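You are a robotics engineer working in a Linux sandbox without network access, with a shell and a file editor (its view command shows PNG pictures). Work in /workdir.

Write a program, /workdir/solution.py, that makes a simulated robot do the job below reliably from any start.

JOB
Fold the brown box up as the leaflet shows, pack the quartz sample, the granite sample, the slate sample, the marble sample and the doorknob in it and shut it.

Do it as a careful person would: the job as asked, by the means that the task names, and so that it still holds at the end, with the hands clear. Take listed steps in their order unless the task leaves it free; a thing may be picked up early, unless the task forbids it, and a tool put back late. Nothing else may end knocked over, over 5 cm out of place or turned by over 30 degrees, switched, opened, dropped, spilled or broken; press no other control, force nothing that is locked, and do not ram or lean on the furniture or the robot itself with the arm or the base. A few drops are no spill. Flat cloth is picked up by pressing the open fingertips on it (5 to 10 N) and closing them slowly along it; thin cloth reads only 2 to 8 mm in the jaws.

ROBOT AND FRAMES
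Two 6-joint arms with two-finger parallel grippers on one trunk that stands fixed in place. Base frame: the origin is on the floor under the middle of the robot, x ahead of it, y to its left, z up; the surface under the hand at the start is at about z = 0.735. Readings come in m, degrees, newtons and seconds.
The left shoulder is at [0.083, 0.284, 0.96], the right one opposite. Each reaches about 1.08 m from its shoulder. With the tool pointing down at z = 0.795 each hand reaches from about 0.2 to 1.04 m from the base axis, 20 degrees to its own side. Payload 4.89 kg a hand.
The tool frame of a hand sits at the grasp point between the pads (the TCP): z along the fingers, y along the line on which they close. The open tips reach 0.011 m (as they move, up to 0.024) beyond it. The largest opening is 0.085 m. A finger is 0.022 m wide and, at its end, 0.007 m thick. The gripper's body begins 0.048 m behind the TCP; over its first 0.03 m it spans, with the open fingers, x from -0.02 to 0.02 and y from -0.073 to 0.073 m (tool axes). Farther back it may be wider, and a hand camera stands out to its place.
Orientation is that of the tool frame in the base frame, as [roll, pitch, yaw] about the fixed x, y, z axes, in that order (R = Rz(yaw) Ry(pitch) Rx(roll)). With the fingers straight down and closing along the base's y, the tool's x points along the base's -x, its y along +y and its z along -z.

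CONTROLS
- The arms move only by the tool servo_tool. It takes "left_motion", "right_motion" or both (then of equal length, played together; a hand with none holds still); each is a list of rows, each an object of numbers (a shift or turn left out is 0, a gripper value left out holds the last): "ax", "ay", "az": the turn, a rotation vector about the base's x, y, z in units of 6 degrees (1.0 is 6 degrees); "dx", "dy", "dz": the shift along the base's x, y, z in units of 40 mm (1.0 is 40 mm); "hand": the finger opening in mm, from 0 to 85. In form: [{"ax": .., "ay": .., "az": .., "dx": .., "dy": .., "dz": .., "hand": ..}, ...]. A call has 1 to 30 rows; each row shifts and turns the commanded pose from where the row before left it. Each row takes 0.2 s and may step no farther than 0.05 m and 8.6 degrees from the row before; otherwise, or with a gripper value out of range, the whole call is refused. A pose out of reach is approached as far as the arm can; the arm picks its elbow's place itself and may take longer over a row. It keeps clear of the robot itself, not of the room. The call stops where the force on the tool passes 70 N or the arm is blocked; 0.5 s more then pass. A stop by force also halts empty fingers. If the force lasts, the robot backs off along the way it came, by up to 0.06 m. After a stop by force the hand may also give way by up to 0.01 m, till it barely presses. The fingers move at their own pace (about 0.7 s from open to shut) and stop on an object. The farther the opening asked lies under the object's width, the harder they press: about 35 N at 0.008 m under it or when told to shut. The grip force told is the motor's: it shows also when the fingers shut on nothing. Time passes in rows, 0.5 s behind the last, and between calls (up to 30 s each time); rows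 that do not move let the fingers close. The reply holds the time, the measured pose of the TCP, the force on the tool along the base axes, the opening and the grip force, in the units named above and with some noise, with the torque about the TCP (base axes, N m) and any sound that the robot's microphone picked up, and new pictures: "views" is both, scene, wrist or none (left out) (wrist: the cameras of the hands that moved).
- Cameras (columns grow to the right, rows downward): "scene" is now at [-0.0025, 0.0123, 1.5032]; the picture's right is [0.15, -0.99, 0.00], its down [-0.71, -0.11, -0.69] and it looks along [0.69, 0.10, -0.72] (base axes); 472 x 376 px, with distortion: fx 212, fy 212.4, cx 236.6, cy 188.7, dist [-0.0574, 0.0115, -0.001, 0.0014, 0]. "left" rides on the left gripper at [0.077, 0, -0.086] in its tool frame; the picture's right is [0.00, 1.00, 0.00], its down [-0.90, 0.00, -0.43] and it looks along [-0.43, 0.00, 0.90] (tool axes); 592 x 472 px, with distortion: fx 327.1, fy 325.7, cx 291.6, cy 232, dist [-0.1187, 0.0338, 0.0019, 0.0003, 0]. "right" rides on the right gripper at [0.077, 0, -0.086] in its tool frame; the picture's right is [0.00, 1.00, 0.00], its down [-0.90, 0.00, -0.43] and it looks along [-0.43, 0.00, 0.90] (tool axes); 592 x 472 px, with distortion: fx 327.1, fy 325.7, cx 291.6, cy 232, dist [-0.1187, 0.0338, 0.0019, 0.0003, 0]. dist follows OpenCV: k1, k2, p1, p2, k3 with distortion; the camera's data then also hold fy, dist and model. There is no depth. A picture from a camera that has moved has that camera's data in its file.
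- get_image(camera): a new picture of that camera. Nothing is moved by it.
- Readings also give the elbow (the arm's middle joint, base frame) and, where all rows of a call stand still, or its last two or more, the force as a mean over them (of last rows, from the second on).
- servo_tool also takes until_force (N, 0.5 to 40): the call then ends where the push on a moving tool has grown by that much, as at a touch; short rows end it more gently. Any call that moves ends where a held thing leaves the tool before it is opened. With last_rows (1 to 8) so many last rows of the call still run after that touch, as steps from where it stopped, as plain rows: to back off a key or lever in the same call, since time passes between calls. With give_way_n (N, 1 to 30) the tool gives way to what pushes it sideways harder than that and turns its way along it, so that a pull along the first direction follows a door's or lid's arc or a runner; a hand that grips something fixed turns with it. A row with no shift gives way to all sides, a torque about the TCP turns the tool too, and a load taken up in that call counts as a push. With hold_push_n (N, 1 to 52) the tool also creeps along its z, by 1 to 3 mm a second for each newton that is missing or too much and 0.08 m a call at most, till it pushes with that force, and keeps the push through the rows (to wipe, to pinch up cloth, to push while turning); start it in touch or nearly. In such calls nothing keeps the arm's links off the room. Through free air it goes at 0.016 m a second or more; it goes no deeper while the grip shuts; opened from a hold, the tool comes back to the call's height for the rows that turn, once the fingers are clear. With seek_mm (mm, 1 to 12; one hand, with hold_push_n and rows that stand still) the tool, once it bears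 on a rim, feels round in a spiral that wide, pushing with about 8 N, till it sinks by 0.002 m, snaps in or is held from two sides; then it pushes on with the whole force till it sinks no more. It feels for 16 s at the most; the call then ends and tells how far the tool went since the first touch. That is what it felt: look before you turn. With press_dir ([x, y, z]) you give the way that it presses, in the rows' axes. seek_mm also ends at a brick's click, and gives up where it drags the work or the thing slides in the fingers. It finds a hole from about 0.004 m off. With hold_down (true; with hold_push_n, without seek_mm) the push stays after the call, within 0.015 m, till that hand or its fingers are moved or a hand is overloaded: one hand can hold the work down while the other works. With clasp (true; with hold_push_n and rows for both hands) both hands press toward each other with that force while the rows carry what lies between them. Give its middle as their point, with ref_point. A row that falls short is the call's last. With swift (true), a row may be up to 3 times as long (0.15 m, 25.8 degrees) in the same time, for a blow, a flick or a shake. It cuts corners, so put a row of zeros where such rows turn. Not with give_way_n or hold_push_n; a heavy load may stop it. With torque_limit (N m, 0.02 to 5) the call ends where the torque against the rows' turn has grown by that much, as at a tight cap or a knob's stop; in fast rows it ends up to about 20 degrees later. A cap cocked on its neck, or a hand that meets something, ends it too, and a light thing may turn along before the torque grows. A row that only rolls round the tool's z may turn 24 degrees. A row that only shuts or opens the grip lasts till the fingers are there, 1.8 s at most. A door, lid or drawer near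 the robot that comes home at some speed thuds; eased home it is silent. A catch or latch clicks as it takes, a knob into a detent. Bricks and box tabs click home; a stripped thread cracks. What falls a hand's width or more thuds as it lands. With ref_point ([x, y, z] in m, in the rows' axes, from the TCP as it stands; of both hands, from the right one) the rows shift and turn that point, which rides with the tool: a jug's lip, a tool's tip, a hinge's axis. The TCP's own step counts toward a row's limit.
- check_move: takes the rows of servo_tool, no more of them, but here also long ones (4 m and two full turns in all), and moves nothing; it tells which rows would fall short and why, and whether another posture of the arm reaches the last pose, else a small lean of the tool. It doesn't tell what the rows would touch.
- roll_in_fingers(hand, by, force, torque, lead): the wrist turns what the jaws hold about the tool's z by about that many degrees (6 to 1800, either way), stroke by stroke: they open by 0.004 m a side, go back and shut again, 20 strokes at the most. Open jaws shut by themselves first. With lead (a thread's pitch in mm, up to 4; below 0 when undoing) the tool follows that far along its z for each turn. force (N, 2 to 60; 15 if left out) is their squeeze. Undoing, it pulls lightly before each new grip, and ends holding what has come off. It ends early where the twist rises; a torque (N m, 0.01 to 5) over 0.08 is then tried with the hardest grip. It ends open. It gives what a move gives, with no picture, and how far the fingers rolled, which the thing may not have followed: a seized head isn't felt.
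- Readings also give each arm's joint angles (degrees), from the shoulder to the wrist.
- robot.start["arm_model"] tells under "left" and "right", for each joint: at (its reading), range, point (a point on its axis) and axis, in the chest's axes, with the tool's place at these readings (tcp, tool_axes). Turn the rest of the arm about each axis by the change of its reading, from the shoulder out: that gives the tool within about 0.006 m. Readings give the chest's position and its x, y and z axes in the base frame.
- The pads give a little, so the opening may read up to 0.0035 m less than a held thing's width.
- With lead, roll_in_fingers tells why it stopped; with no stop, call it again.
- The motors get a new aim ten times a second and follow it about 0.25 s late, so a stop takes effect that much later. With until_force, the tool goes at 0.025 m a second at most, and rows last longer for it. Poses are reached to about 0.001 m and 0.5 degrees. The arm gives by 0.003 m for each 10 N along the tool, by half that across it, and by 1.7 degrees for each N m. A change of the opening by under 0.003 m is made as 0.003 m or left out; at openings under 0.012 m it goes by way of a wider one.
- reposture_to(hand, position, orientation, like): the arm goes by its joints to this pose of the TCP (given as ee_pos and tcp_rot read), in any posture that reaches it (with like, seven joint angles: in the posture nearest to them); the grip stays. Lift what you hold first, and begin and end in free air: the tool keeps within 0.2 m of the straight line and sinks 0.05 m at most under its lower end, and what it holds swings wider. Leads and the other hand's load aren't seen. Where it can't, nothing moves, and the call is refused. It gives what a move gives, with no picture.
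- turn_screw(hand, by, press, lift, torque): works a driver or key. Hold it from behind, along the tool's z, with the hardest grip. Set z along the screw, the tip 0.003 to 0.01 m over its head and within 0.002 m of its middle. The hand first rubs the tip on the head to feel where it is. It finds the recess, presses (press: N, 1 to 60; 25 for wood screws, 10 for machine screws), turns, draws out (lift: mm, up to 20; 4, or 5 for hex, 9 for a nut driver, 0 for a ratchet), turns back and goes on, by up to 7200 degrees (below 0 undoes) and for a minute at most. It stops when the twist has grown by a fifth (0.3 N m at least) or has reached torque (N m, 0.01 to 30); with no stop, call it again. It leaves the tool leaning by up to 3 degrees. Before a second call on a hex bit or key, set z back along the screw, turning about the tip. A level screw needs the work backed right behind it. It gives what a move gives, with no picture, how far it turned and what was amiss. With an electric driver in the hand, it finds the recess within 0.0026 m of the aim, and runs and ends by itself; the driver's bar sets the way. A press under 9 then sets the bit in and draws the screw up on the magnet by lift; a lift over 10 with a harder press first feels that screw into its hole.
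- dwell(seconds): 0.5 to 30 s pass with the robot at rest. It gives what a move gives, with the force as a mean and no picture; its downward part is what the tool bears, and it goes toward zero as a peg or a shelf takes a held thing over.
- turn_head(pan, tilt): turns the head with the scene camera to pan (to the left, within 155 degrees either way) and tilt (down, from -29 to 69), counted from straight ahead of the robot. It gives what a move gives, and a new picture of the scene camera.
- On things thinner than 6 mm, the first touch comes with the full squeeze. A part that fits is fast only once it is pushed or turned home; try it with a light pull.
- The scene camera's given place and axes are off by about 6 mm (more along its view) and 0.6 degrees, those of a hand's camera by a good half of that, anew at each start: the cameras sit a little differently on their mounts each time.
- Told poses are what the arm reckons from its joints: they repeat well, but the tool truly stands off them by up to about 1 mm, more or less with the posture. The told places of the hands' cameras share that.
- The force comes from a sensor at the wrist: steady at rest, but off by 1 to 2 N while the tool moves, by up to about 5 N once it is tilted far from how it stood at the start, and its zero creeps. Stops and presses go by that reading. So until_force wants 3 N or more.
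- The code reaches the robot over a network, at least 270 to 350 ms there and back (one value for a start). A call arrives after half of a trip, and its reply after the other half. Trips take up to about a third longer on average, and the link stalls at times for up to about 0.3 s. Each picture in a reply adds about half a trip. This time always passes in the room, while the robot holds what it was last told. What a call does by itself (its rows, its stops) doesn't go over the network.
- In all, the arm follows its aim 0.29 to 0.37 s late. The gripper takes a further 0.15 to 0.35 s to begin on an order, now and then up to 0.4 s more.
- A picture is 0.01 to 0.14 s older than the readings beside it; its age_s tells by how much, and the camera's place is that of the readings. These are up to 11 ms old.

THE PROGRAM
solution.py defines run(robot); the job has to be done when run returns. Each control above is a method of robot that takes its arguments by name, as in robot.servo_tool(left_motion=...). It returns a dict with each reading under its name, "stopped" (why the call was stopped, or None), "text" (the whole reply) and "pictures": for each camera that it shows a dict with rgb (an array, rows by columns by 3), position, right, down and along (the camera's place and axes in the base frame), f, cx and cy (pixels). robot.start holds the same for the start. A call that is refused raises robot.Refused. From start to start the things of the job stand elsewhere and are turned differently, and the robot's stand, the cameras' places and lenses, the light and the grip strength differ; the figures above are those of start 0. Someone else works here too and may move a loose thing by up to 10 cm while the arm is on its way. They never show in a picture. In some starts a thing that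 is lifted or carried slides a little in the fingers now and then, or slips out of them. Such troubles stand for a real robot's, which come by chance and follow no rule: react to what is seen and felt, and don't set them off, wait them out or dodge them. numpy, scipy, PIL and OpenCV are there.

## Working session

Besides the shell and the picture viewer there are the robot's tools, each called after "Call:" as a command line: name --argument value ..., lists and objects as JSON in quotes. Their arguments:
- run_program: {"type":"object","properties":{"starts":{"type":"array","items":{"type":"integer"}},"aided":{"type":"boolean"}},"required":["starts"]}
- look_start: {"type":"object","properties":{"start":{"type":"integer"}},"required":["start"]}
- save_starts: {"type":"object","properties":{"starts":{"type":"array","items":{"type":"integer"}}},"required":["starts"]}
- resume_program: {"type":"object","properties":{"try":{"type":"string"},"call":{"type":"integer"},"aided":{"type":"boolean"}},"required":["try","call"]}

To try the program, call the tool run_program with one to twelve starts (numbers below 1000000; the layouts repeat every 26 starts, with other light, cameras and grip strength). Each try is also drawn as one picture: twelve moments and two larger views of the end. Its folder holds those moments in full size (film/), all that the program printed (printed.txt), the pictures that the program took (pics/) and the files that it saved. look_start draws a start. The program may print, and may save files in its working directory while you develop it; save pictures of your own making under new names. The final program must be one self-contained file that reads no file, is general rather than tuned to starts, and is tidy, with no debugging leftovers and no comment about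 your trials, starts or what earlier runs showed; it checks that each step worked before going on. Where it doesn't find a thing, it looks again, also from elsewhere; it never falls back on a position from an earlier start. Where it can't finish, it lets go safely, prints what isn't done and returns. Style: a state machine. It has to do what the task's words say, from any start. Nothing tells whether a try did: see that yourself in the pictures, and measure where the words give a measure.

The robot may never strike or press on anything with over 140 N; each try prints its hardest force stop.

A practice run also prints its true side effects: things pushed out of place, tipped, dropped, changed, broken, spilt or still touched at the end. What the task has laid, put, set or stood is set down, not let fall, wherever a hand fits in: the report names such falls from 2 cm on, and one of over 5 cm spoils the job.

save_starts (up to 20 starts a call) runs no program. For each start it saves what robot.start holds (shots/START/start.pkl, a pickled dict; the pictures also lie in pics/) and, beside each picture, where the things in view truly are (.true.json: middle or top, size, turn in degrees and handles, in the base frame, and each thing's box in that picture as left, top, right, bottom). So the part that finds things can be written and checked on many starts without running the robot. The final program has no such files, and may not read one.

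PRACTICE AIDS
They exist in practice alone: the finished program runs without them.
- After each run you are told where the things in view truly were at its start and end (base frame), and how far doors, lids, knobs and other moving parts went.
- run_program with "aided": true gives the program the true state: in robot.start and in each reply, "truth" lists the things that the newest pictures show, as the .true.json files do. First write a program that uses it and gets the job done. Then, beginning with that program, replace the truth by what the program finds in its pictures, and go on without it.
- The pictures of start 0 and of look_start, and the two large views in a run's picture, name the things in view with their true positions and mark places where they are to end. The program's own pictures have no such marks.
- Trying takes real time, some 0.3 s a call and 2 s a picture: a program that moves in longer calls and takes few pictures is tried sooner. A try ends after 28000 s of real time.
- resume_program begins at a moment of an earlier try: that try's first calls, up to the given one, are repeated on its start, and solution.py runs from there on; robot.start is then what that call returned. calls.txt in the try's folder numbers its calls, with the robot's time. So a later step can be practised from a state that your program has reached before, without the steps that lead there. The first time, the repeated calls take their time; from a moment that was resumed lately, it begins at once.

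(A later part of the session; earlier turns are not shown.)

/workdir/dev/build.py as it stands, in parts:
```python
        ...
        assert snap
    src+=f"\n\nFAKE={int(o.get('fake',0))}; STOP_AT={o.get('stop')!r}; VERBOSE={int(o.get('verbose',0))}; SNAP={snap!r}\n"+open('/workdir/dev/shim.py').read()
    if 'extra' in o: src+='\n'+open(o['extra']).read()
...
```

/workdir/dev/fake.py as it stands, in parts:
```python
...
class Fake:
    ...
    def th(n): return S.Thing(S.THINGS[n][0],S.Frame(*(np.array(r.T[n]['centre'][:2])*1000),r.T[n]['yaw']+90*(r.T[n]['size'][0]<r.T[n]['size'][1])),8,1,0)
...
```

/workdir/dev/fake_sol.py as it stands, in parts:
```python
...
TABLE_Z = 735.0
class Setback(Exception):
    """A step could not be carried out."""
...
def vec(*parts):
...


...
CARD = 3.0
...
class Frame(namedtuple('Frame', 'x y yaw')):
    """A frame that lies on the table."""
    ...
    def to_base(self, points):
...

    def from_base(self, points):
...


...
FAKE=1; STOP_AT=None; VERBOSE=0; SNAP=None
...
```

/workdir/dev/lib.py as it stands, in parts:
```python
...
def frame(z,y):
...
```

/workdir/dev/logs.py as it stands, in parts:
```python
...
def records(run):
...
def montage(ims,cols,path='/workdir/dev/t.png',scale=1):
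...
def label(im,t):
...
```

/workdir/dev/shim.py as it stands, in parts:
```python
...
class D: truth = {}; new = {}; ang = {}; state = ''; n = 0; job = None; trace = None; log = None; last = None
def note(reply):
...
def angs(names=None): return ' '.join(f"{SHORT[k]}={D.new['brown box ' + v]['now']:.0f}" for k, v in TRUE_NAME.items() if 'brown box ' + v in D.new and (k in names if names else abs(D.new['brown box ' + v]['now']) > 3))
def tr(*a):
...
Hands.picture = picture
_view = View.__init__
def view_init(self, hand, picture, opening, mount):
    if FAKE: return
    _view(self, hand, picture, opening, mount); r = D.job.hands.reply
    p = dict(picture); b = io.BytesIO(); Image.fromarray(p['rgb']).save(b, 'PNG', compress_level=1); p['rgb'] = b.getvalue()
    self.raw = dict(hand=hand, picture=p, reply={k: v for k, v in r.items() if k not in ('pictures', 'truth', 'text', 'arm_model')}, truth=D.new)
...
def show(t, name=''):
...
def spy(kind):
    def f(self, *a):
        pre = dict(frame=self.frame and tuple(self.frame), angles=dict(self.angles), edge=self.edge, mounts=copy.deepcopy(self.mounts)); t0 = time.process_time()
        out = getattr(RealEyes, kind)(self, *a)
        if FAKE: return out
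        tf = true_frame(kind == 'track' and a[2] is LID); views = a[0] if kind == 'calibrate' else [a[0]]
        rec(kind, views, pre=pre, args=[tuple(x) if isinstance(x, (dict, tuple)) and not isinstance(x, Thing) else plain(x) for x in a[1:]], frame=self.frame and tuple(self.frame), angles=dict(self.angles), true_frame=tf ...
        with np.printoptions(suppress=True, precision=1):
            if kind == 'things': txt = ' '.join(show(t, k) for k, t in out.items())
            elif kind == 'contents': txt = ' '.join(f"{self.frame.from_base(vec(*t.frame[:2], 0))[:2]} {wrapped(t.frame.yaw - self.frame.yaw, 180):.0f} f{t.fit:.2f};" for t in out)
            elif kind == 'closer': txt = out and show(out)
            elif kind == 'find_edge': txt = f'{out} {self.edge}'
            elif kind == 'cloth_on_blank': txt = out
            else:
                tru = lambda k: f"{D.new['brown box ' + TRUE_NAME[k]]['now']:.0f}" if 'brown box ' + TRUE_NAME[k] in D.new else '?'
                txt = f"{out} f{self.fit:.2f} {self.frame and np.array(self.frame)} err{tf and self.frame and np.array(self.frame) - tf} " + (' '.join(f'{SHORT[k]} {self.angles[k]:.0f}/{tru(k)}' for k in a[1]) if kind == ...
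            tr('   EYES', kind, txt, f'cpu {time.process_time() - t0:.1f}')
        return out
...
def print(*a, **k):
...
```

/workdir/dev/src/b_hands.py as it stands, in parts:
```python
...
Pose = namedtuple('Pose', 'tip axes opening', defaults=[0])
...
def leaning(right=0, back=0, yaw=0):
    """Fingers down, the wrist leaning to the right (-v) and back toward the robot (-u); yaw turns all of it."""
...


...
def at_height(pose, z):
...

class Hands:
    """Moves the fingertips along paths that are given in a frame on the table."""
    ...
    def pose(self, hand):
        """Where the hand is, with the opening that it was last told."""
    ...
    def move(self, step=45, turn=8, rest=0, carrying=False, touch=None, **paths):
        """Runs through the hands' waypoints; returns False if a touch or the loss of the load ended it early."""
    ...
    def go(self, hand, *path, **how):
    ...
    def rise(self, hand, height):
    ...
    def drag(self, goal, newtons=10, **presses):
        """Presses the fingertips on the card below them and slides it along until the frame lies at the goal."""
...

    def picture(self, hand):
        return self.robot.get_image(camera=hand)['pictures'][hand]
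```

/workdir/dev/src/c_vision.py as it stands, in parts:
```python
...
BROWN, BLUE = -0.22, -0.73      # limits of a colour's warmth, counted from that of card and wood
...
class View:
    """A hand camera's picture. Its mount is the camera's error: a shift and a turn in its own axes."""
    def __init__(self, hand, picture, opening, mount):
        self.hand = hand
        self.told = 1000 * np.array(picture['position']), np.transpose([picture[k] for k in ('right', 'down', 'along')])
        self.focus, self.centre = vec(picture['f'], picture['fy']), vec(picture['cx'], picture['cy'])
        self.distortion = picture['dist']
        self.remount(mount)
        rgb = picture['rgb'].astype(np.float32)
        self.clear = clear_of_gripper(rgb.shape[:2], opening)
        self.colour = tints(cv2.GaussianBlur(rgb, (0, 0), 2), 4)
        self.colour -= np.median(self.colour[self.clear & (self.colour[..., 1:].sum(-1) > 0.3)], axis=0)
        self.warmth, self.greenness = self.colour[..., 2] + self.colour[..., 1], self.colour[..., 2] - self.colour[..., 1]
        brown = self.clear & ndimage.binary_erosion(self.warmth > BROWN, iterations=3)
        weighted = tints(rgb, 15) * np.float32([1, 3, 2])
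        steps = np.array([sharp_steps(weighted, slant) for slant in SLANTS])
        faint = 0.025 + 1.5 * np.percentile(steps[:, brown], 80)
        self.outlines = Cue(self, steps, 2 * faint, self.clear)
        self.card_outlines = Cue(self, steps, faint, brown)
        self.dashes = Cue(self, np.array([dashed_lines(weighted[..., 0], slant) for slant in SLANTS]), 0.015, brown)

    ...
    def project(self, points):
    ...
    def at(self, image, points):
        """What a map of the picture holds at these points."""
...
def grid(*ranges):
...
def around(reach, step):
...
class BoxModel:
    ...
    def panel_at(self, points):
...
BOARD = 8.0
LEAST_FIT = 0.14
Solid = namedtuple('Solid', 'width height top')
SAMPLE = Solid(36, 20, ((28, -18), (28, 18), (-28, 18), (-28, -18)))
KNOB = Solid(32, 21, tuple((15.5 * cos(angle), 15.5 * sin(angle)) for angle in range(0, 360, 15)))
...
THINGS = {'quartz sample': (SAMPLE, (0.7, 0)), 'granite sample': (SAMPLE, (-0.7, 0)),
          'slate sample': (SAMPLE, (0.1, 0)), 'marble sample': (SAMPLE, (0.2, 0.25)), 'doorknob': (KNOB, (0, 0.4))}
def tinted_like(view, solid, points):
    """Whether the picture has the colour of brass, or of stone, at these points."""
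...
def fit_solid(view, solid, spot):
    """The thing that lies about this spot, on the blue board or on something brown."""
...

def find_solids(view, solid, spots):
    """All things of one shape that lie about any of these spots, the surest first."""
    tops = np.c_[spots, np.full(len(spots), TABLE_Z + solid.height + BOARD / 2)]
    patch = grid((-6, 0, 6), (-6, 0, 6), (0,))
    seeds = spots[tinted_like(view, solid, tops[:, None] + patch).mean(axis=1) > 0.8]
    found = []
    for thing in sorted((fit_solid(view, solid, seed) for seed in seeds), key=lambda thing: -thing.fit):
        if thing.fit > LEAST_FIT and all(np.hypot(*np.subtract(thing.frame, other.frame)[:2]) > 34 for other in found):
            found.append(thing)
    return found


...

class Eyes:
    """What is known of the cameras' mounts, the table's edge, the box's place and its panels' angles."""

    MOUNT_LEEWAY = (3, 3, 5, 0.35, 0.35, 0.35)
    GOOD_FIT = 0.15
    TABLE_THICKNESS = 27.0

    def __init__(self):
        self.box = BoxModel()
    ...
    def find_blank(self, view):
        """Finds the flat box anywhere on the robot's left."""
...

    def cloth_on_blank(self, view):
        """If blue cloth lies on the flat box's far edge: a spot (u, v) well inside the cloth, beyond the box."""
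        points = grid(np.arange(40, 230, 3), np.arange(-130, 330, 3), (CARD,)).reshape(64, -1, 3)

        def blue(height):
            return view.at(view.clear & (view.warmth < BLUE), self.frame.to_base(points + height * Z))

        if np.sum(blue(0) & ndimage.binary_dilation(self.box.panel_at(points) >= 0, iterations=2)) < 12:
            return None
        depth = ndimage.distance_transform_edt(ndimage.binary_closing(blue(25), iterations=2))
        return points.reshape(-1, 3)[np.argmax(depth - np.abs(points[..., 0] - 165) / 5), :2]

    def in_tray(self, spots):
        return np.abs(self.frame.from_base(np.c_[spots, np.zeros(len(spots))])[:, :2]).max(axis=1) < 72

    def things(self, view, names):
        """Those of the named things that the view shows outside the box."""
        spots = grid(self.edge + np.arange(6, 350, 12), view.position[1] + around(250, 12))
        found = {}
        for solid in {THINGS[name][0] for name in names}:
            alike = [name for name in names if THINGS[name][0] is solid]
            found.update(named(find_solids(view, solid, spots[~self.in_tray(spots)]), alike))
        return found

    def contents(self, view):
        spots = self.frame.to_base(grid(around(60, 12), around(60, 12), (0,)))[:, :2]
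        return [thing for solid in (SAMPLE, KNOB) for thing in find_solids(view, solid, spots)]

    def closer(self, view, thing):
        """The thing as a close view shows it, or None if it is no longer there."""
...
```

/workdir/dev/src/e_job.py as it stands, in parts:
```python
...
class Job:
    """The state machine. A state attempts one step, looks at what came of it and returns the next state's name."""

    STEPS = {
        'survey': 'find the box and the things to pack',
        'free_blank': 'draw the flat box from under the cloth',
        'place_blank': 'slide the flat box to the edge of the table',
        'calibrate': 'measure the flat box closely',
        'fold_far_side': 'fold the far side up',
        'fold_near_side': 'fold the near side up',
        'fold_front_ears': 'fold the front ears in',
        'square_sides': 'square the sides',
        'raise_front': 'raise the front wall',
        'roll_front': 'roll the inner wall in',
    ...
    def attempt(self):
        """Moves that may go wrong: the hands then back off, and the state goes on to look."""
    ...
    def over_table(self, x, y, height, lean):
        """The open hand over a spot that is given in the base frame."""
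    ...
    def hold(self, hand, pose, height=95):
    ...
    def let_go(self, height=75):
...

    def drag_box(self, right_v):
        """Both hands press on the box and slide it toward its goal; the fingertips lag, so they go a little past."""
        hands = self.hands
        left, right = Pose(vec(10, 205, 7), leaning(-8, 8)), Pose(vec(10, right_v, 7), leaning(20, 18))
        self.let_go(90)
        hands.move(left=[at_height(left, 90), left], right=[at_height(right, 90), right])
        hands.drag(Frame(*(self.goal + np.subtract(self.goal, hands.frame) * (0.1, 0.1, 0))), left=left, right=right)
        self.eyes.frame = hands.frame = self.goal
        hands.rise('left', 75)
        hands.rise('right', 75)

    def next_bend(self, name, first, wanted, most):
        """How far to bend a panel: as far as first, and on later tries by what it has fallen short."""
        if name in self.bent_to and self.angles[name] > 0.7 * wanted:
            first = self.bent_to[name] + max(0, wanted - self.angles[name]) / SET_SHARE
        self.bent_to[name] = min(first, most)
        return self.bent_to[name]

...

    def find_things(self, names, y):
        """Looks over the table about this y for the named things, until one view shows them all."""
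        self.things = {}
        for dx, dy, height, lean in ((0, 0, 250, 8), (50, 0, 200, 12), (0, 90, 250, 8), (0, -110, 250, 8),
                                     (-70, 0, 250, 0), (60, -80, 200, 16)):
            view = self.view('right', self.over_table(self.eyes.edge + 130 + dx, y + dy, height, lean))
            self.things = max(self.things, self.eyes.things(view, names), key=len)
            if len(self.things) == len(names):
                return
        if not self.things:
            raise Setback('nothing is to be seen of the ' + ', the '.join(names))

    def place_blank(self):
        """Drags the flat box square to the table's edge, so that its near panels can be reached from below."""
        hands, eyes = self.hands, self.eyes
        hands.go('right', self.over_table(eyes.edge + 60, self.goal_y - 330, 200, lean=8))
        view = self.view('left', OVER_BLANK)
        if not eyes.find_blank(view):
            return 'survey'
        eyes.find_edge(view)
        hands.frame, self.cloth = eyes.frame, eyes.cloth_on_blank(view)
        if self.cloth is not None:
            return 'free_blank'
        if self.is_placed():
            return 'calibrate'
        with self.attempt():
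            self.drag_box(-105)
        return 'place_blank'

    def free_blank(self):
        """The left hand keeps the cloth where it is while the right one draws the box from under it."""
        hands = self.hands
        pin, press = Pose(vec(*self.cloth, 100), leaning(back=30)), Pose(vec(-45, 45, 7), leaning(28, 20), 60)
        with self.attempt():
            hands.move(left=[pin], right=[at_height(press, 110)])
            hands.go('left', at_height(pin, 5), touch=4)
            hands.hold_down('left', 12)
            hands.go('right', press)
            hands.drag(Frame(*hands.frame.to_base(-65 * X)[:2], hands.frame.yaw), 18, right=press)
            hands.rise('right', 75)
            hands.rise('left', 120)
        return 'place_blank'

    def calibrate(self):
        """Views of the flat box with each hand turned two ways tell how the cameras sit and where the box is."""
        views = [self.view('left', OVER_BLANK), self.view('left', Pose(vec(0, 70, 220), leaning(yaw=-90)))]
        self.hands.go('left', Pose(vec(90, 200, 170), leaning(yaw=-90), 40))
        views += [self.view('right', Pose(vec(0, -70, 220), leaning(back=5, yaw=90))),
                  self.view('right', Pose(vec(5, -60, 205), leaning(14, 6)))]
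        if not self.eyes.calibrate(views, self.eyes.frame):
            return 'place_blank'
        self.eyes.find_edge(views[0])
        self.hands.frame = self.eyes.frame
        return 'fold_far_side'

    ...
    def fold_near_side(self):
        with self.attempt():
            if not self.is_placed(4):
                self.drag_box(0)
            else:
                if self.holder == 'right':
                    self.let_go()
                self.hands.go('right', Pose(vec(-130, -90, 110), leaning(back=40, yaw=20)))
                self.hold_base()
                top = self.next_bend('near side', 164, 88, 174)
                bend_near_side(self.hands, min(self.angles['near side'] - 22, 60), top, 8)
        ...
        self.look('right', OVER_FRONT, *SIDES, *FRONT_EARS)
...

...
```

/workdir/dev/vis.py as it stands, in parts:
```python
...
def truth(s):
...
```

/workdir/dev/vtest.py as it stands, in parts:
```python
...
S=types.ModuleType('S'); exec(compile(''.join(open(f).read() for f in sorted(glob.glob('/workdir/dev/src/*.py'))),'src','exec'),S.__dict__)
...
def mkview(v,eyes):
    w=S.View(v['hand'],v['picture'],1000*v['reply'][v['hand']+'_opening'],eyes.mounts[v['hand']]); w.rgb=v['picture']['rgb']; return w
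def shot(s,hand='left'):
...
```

```bash
cd /workdir; python3 - <<'E'
p='dev/src/b_hands.py'; s=open(p).read()
old=s[s.index("    def picture(self, hand):"):]
new='''    def picture(self, hand):
        """A picture from the hand's camera; with a grainy camera, the mean of several."""
        picture = self.robot.get_image(camera=hand)['pictures'][hand]
        rgb = picture['rgb'].astype(np.float32)
        grain = np.median(np.abs(rgb - cv2.GaussianBlur(rgb, (0, 0), 1.5))[:250]) / rgb[:250].mean()
        more = [self.robot.get_image(camera=hand)['pictures'][hand]['rgb'] for _ in range(min(3, int(8000 * grain ** 2)))]
        return dict(picture, rgb=np.mean([rgb] + more, axis=0, dtype=np.float32))
'''
s=s.replace(old,new); open(p,'w').write(s)

p='dev/src/c_vision.py'; s=open(p).read()
s=s.replace("        rgb = picture['rgb'].astype(np.float32)\n","        rgb = picture['rgb']\n")
s=s.replace("LEAST_FIT = 0.14\n","SURE_FIT, LIKELY_FIT, LEAST_FIT = 0.15, 0.1, 0.05\n")
old=s[s.index("def find_solids("):s.index("class Eyes:")]
new='''def distinct(found):
    """The surest things first, and of those that overlap only the surest."""
    kept = []
    for thing in sorted(found, key=lambda thing: -thing.fit):
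        if all(np.hypot(*np.subtract(thing.frame, other.frame)[:2]) > 32 for other in kept):
            kept.append(thing)
    return kept


def find_solids(view, spots, least_fit):
    """All samples and knobs that lie about any of these spots."""
    found = []
    for solid in (SAMPLE, KNOB):
        tops = np.c_[spots, np.full(len(spots), TABLE_Z + solid.height + BOARD / 2)]
        tinted = tinted_like(view, solid, tops[:, None] + grid((-6, 0, 6), (-6, 0, 6), (0,))).mean(axis=1)
        found += [fit_solid(view, solid, spot) for spot in spots[tinted > 0.8]]
    return distinct(thing for thing in found if thing.fit > least_fit)


def named(found, names):
    """Gives the surest of the things found the names that suit their shapes and looks best."""
    things = {}
    for solid in (SAMPLE, KNOB):
        alike = [name for name in names if THINGS[name][0] is solid]
        best = [thing for thing in found if thing.solid is solid][:len(alike)]
        costs = [[np.sum(((thing.look - THINGS[name][1]) * (1, 3)) ** 2) for name in alike] for thing in best]
        pairs = optimize.linear_sum_assignment(np.reshape(costs, (len(best), len(alike))))
        things.update({alike[column]: best[row] for row, column in zip(*pairs)})
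    return things


'''
s=s.replace(old,new)
old=s[s.index("    def cloth_on_blank("):]
new='''    def cloth_on_blank(self, view):
        """If blue cloth reaches the flat box's far edge: a spot (u, v) on the cloth, just off that edge."""
        points = grid(np.arange(40, 200, 2), np.arange(0, 330, 2), (CARD,)).reshape(80, -1, 3)
        blue = ndimage.binary_opening(view.at(view.clear & (view.warmth < BLUE), self.frame.to_base(points)))
        off_card = 2 * ndimage.distance_transform_edt(self.box.panel_at(points) < 0)
        patches, count = ndimage.label(blue & (off_card < 5))
        sizes = np.bincount(patches.ravel(), minlength=2)[1:]
        if sizes.max() < 6:
            return None
        middle = points[patches == 1 + sizes.argmax()].mean(axis=0)
        inside = np.minimum(2 * ndimage.distance_transform_edt(blue), 12)
        merit = inside - np.abs(off_card - 16) - np.linalg.norm(points - middle, axis=-1) / 4
        return points.reshape(-1, 3)[merit.argmax(), :2]

    def things(self, view):
        """The samples and knobs that the view shows outside the box."""
        spots = grid(self.edge + np.arange(6, 350, 12), view.position[1] + around(250, 12))
        outside = np.abs(self.frame.from_base(np.c_[spots, np.zeros(len(spots))])[:, :2]).max(axis=1) > 72
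        return find_solids(view, spots[outside], LIKELY_FIT)

    def contents(self, view):
        return find_solids(view, self.frame.to_base(grid(around(60, 12), around(60, 12), (0,)))[:, :2], SURE_FIT)

    def closer(self, view, thing):
        """The thing as a close view shows it, or None if it is no longer there."""
        found = find_solids(view, thing.frame[:2] + grid(around(20, 10), around(20, 10)), LEAST_FIT)
        return next((near for near in found if near.solid is thing.solid
                     and np.hypot(*np.subtract(near.frame, thing.frame)[:2]) < 25), None)
'''
s=s.replace(old,new); open(p,'w').write(s)

p='dev/src/e_job.py'; s=open(p).read()
old=s[s.index("    def find_things("):s.index("    def place_blank(")]
new='''    def find_things(self, names, y):
        """Looks over the table about this y, from one place after another, until the named things are sure."""
        found = []
        for dx, dy, height, lean in ((0, 0, 250, 8), (-20, 60, 210, 4), (60, -40, 200, 14), (0, 110, 250, 8),
                                     (0, -110, 250, 8), (-70, 0, 250, 0)):
            view = self.view('right', self.over_table(self.eyes.edge + 130 + dx, y + dy, height, lean))
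            found = distinct(found + self.eyes.things(view))
            self.things = named(found, names)
            if sum(thing.fit > SURE_FIT for thing in self.things.values()) == len(names):
                return
        if not self.things:
            raise Setback('nothing is to be seen of the ' + ', the '.join(names))

'''
s=s.replace(old,new)
old=s[s.index("    def free_blank("):s.index("    def calibrate(")]
new='''    def free_blank(self):
        """The right hand holds the flat box while the left one strokes the cloth off it; then the box backs off."""
        hands = self.hands
        stroke = Pose(vec(*self.cloth, 90), leaning(back=28, yaw=-15))
        with self.attempt():
            hands.go('left', stroke)
            self.hold('right', Pose(vec(-20, -15, 9), leaning(back=35, yaw=45), 80))
            hands.go('left', at_height(stroke, 5), touch=4)
            hands.drag(Frame(*hands.frame.to_base(45 * X)[:2], hands.frame.yaw), 18, left=hands.pose('left'))
            hands.rise('left', 110)
            hands.frame = self.eyes.frame
            self.drag_box(-105, Frame(*hands.frame.to_base(-35 * X)[:2], hands.frame.yaw))
        return 'place_blank'

'''
s=s.replace(old,new)
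old=s[s.index("    def drag_box("):s.index("    def next_bend(")]
new='''    def drag_box(self, right_v, goal):
        """Both hands press on the box and slide it to the goal; the fingertips lag, so they go a little past."""
        hands = self.hands
        left, right = Pose(vec(10, 205, 7), leaning(-8, 8)), Pose(vec(10, right_v, 7), leaning(20, 18))
        self.let_go(90)
        hands.move(left=[at_height(left, 90), left], right=[at_height(right, 90), right])
        hands.drag(Frame(*(goal + np.subtract(goal, hands.frame) * (0.1, 0.1, 0))), left=left, right=right)
        self.eyes.frame = hands.frame = goal
        hands.rise('left', 75)
        hands.rise('right', 75)

'''
s=s.replace(old,new)
s=s.replace("self.drag_box(-105)\n","self.drag_box(-105, self.goal)\n").replace("self.drag_box(0)","self.drag_box(0, self.goal)")
s=s.replace("'free_blank': 'draw the flat box from under the cloth'","'free_blank': 'stroke the cloth off the flat box'")
open(p,'w').write(s)

p='dev/shim.py'; s=open(p).read()
old=s[s.index("def picture(self, hand):"):s.index("_view = View.__init__")]
new='''class Cam:
    def __init__(self, robot): self.robot = robot
    def get_image(self, **k):
        r = self.robot.get_image(**k); D.n += 1; note(r); return r
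_picture = Hands.picture
def picture(self, hand):
    robot, self.robot, n0 = self.robot, Cam(self.robot), D.n
    try: D.pic = self.robot.get_image(camera=hand)['pictures'][hand] if FAKE else _picture(self, hand)
    finally: self.robot = robot
    tr(f'#{D.n} picture x{D.n - n0} {hand} |', angs())
    return D.pic
Hands.picture = picture
'''
s=s.replace(old,new)
s=s.replace("Image.fromarray(p['rgb']).save","Image.fromarray(np.rint(p['rgb']).astype(np.uint8)).save")
s=s.replace("if kind == 'things': txt = ' '.join(show(t, k) for k, t in out.items())","if kind == 'things': txt = ' '.join(show(t) for t in out)")
s=s.replace("            elif kind == 'cloth_on_blank': txt = out","            elif kind == 'cloth_on_blank': txt = f\"{out} {[v['centre'] for k, v in D.truth.items() if 'shirt' in k]}\"")
open(p,'w').write(s)
p='dev/vtest.py'; s=open(p).read()
s=s.replace("w=S.View(v['hand'],v['picture'],","w=S.View(v['hand'],dict(v['picture'],rgb=v['picture']['rgb'].astype(np.float32)),")
open(p,'w').write(s)
E
cat dev/fake.py
cat > dev/q.py <<'E'
import sys; sys.path.insert(0,'/workdir/dev')
from vtest import *
ims=[]
for run in ('031_start5','031_start10','031_start24','031_start22'):
    for r in [r for r in records(run) if r['kind']=='cloth_on_blank'][:3]:
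        e=S.Eyes(); v=mkview(r['views'][0],e); e.frame=S.Frame(*r['frame']); e.find_blank(v); c=e.cloth_on_blank(v); print(run,r['n'],c)
        im=v.rgb.copy()
        if c is not None: cv2.circle(im,tuple(v.project(e.frame.to_base(S.vec(*c,3))).astype(int).tolist()),3,(255,0,0),-1)
        ims.append(im[170:340,250:500])
montage(ims,3,scale=2)
for s in range(26):
    g=[]
    for h in S.HANDS:
        rgb=shot(s,h)['picture']['rgb'].astype(np.float32); g.append(min(3,int(8000*(np.median(np.abs(rgb - cv2.GaussianBlur(rgb, (0, 0), 1.5))[:250]) / rgb[:250].mean())**2)))
    print(g,end='')
E
python3 dev/q.py
```

```text
"""kinematic stand-in: runs the dev build with nominal outcomes, checks reach of every row"""
import sys,json,pickle,subprocess,numpy as np
sys.path.insert(0,'/workdir/dev'); import kin,vis
from scipy.spatial.transform import Rotation as Rot
if 'NB' not in __import__('os').environ: subprocess.run('python3 /workdir/dev/build.py fake=1 out=/workdir/dev/fake_sol.py',shell=True)
import fake_sol as S
class Refused(Exception): pass
class Fake:
    Refused=Refused
    def __init__(s,k):
        s.st=pickle.load(open(f'/workdir/shots/{k}/start.pkl','rb')); s.T=vis.truth(k); s.t=0; s.bad={}; s.calls=0; s.pics=0; s.margin={}
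        s.p={h:np.array(s.st[h+'_ee_pos']) for h in S.HANDS}; s.R={h:Rot.from_euler('xyz',s.st[h+'_tcp_rot'],degrees=True).as_matrix() for h in S.HANDS}
        s.w={h:85. for h in S.HANDS}; s.q={h:np.array(s.st[h+'_joint angles'])[kin.IDX] for h in S.HANDS}; s.f={h:np.zeros(3) for h in S.HANDS}
        s.start=s.rep(); s.start['truth']=list(s.T.values())
    def rep(s):
        r=dict(stopped=None,text='heard: click, click',clock=s.t,pictures={'left':None,'right':None})
        for h in S.HANDS:
            w=s.w[h]
            if S.D.state=='roll_front' and w==0: w=9.2
            if S.D.state=='pack' and w in (26,22): w+=10
            r.update({h+'_ee_pos':s.p[h].tolist(),h+'_tcp_rot':Rot.from_matrix(s.R[h]).as_euler('xyz',degrees=True).tolist(),h+'_opening':w/1000,h+'_gripper_force':0,h+'_ft_force':s.f[h].tolist()})
        return r
    def servo_tool(s,**k):
        s.calls+=1
        for h in S.HANDS:
            rows=k.get(h+'_motion')
            if not rows: continue
            assert len(rows)<=30
            s.f[h]=np.array([0,0,35.]) if k.get('hold_down') else np.zeros(3)
            for i,r in enumerate(rows):
                d=np.array([r.get(a,0) for a in ('dx','dy','dz')])*.04; a=np.array([r.get(a,0) for a in ('ax','ay','az')])*6
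                assert np.linalg.norm(d)<=.05 and np.linalg.norm(a)<=8.6
                s.p[h]=s.p[h]+d; s.R[h]=Rot.from_rotvec(a,degrees=True).as_matrix()@s.R[h]; s.w[h]=r.get('hand',s.w[h])
                if (i%3==2 or i==len(rows)-1) and (d.any() or a.any()) or i==len(rows)-1:
                    q,e=kin.ik(h,s.p[h],s.R[h],s.q[h]); s.q[h]=q; key=(S.D.state,h[0])
                    if e>1: s.bad[key]=max(s.bad.get(key,0),round(e))
                    elif q[2]<14: s.margin[key]=min(s.margin.get(key,99),round(q[2]))
                    if q[2]<10: s.q[h]=np.r_[q[:2],15,q[3:]]
        s.t+=len(k.get('left_motion') or k['right_motion'])*.2+.85
        return s.rep()
    def dwell(s,seconds): s.t+=seconds+.35; return s.rep()
    def get_image(s,camera): s.t+=.5; s.pics+=1; return s.rep()
NOM={'fold_far_side':{'far side':89},'fold_near_side':{'near side':93,'near front ear':-30,'far front ear':-30},'fold_front_ears':{'near side':82,'far side':84},
 'square_sides':{'near side':90,'far side':90},'shift_box':{'near back ear':-28,'far back ear':-28},'fold_flap':{'flap':68},'free_lid':{'back wall':31}}
ED=json.load(open('/workdir/dev/edges.json'))
def one(k):
    r=Fake(k); E=S.RealEyes; S.D.truth={}
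    c,yaw=vis.boxpose({n:t for n,t in r.T.items() if 'centre' in t})
    def fb(self,v):
        self.frame=S.Frame(c[0]*1000,c[1]*1000,np.degrees(yaw)) if S.D.state=='survey' else S.D.job.hands.frame; return True
    def track(self,v,names,panels): self.angles.update(NOM.get(S.D.state,{})); return True
    def fe(self,v): self.edge=ED[k][2]; return True
    def th(n): return S.Thing(S.THINGS[n][0],S.Frame(*(np.array(r.T[n]['centre'][:2])*1000),r.T[n]['yaw']+90*(r.T[n]['size'][0]<r.T[n]['size'][1])),8,1,0)
    E.find_blank=fb; E.track=track; E.calibrate=lambda s,v:True; E.find_edge=fe; E.closer=lambda s,v,t:t
    E.things=lambda s,v,names:{n:th(n) for n in names}
    E.cloth_on_blank=lambda s,v: np.array([165,190.]) if k in (5,6,10,17,22,24) and not S.D.job.visits['free_blank'] else None
    E.contents=lambda s,v:[S.Thing(S.THINGS[n][0],S.Frame(*s.frame.to_base(S.vec(*S.PLACES[n],0))[:2],0),1.5,1,0) for n in list(S.THINGS)[:S.D.job.visits['pack']-1]]
    op=S.peel; S.peel=lambda *a,**k:op(*a,**k) or True
    S.run(r); S.peel=op
    print(k,'edge',ED[k][2],'y',round(S.D.job.goal_y),'calls',r.calls,'pics',r.pics,'BAD',r.bad,'tight',r.margin,flush=True)
if __name__=='__main__':
    import os; os.chdir('/tmp')
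    for k in sys.argv[1:]: one(int(k))
031_start5 6 [126. 196.]
031_start5 16 [132.  88.]
031_start5 26 [134.  86.]
031_start10 6 [126. 190.]
031_start10 16 [116.  84.]
031_start10 26 [126.  84.]
031_start24 6 [126. 234.]
031_start24 16 [126. 246.]
031_start24 26 [106. 278.]
031_start22 6 [126. 196.]
031_start22 16 [126. 194.]
031_start22 26 [126. 194.]
[0, 0][0, 0][0, 0][3, 0][0, 0][0, 0][1, 1][0, 1][1, 1][0, 0][1, 0][0, 1][0, 0][1, 0][2, 2][0, 0][2, 0][0, 0][0, 1][2, 3][1, 0][0, 0][3, 0][1, 0][0, 1][0, 0]
```

View /workdir/dev/t.png

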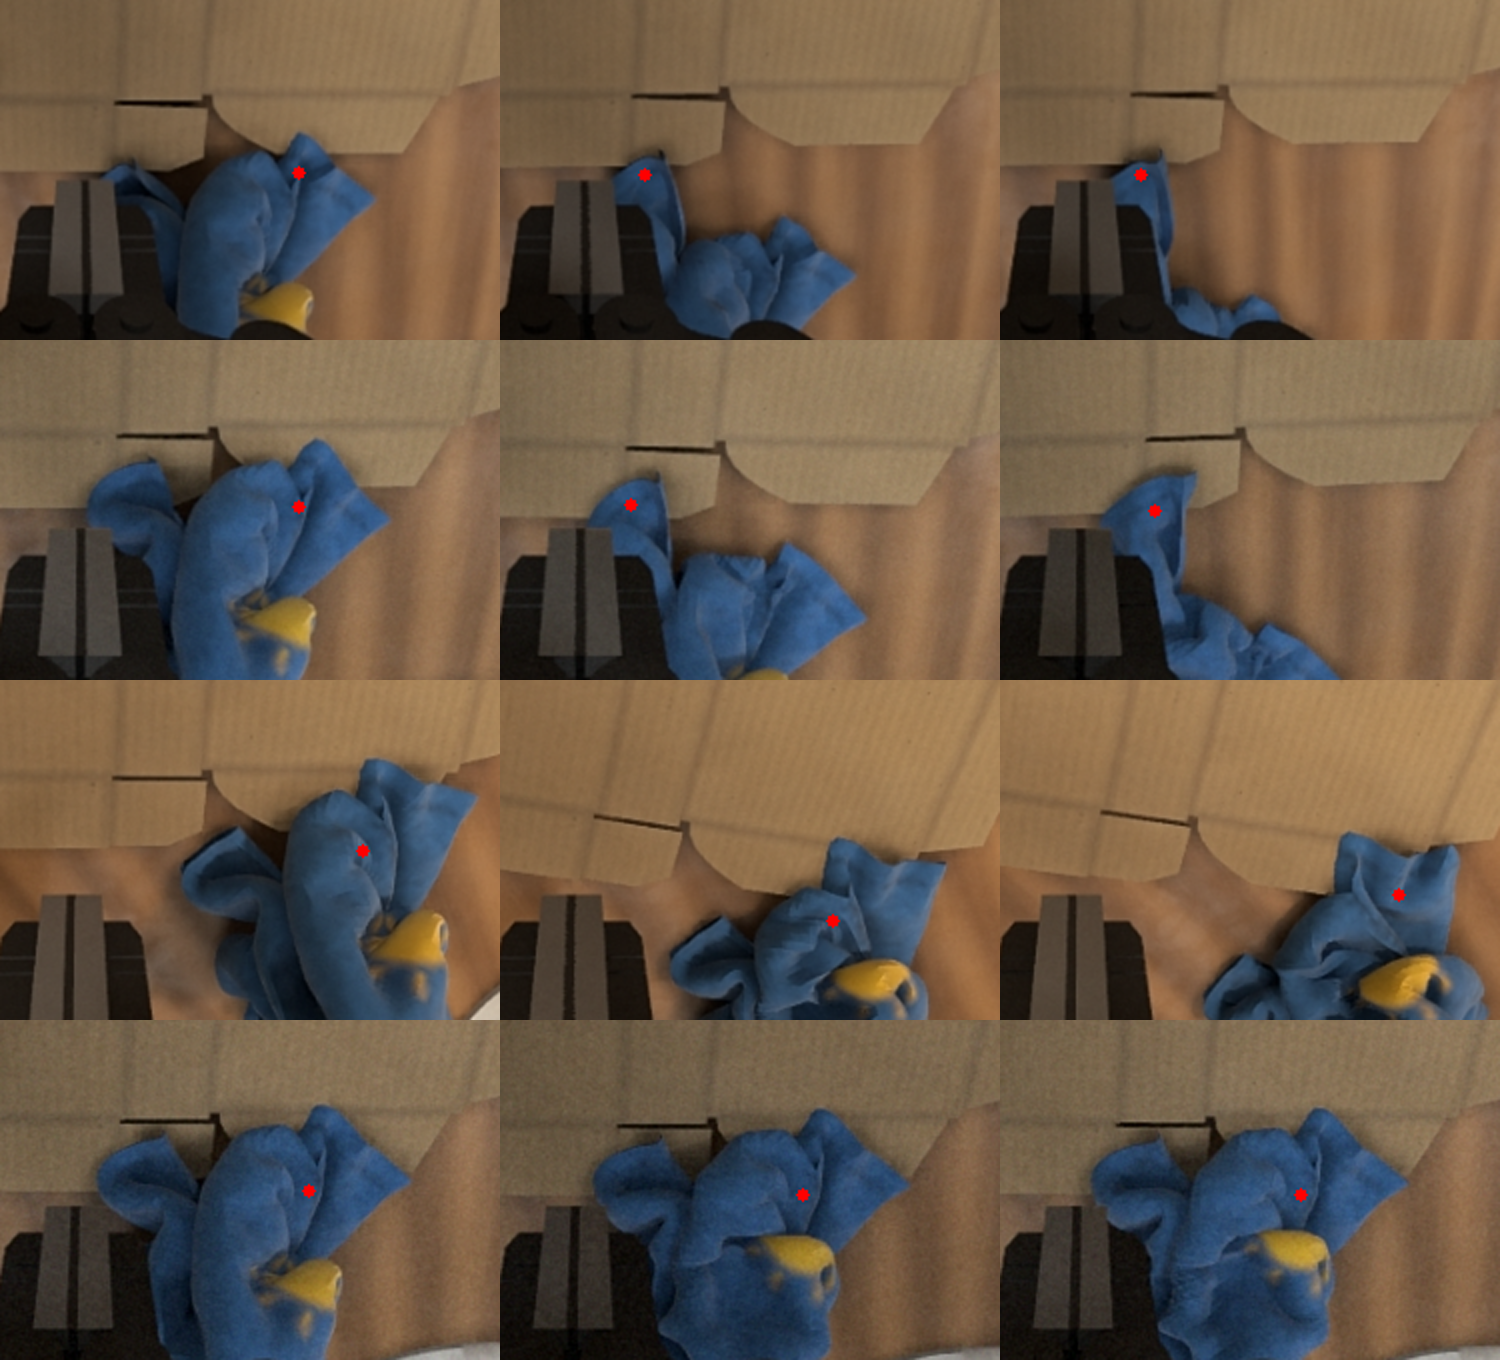

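```bash
cd /workdir; sed -i 's/^OVER_BLANK = .*/OVER_BLANK = Pose(vec(18, 60, 250), leaning(back=1))/' dev/src/e_job.py
python3 - <<'E'
p='dev/fake.py'; s=open(p).read()
s=s.replace("E.calibrate=lambda s,v:True","E.calibrate=lambda s,v,f:True").replace("E.things=lambda s,v,names:{n:th(n) for n in names}","E.things=lambda s,v:[th(n) for n in S.THINGS]")
s=s.replace(",8,1,0)\n",",8,1,np.array(S.THINGS[n][1]))\n").replace("np.array([165,190.])","np.array([130,200.])")
open(p,'w').write(s)
E
python3 dev/fake.py 5 6 10 17 22 24 2>&1 | grep -v "^END\|^The box"; python3 dev/build.py stop=calibrate
```

```text
5 edge 600.0 y 82 calls 237 pics 40 BAD {} tight {}
6 edge 550.0 y 82 calls 237 pics 40 BAD {} tight {}
10 edge 650.0 y 132 calls 237 pics 40 BAD {} tight {}
17 edge 600.0 y 67 calls 237 pics 40 BAD {} tight {}
22 edge 600.0 y 121 calls 237 pics 40 BAD {} tight {}
24 edge 550.0 y 64 calls 237 pics 40 BAD {} tight {}
```

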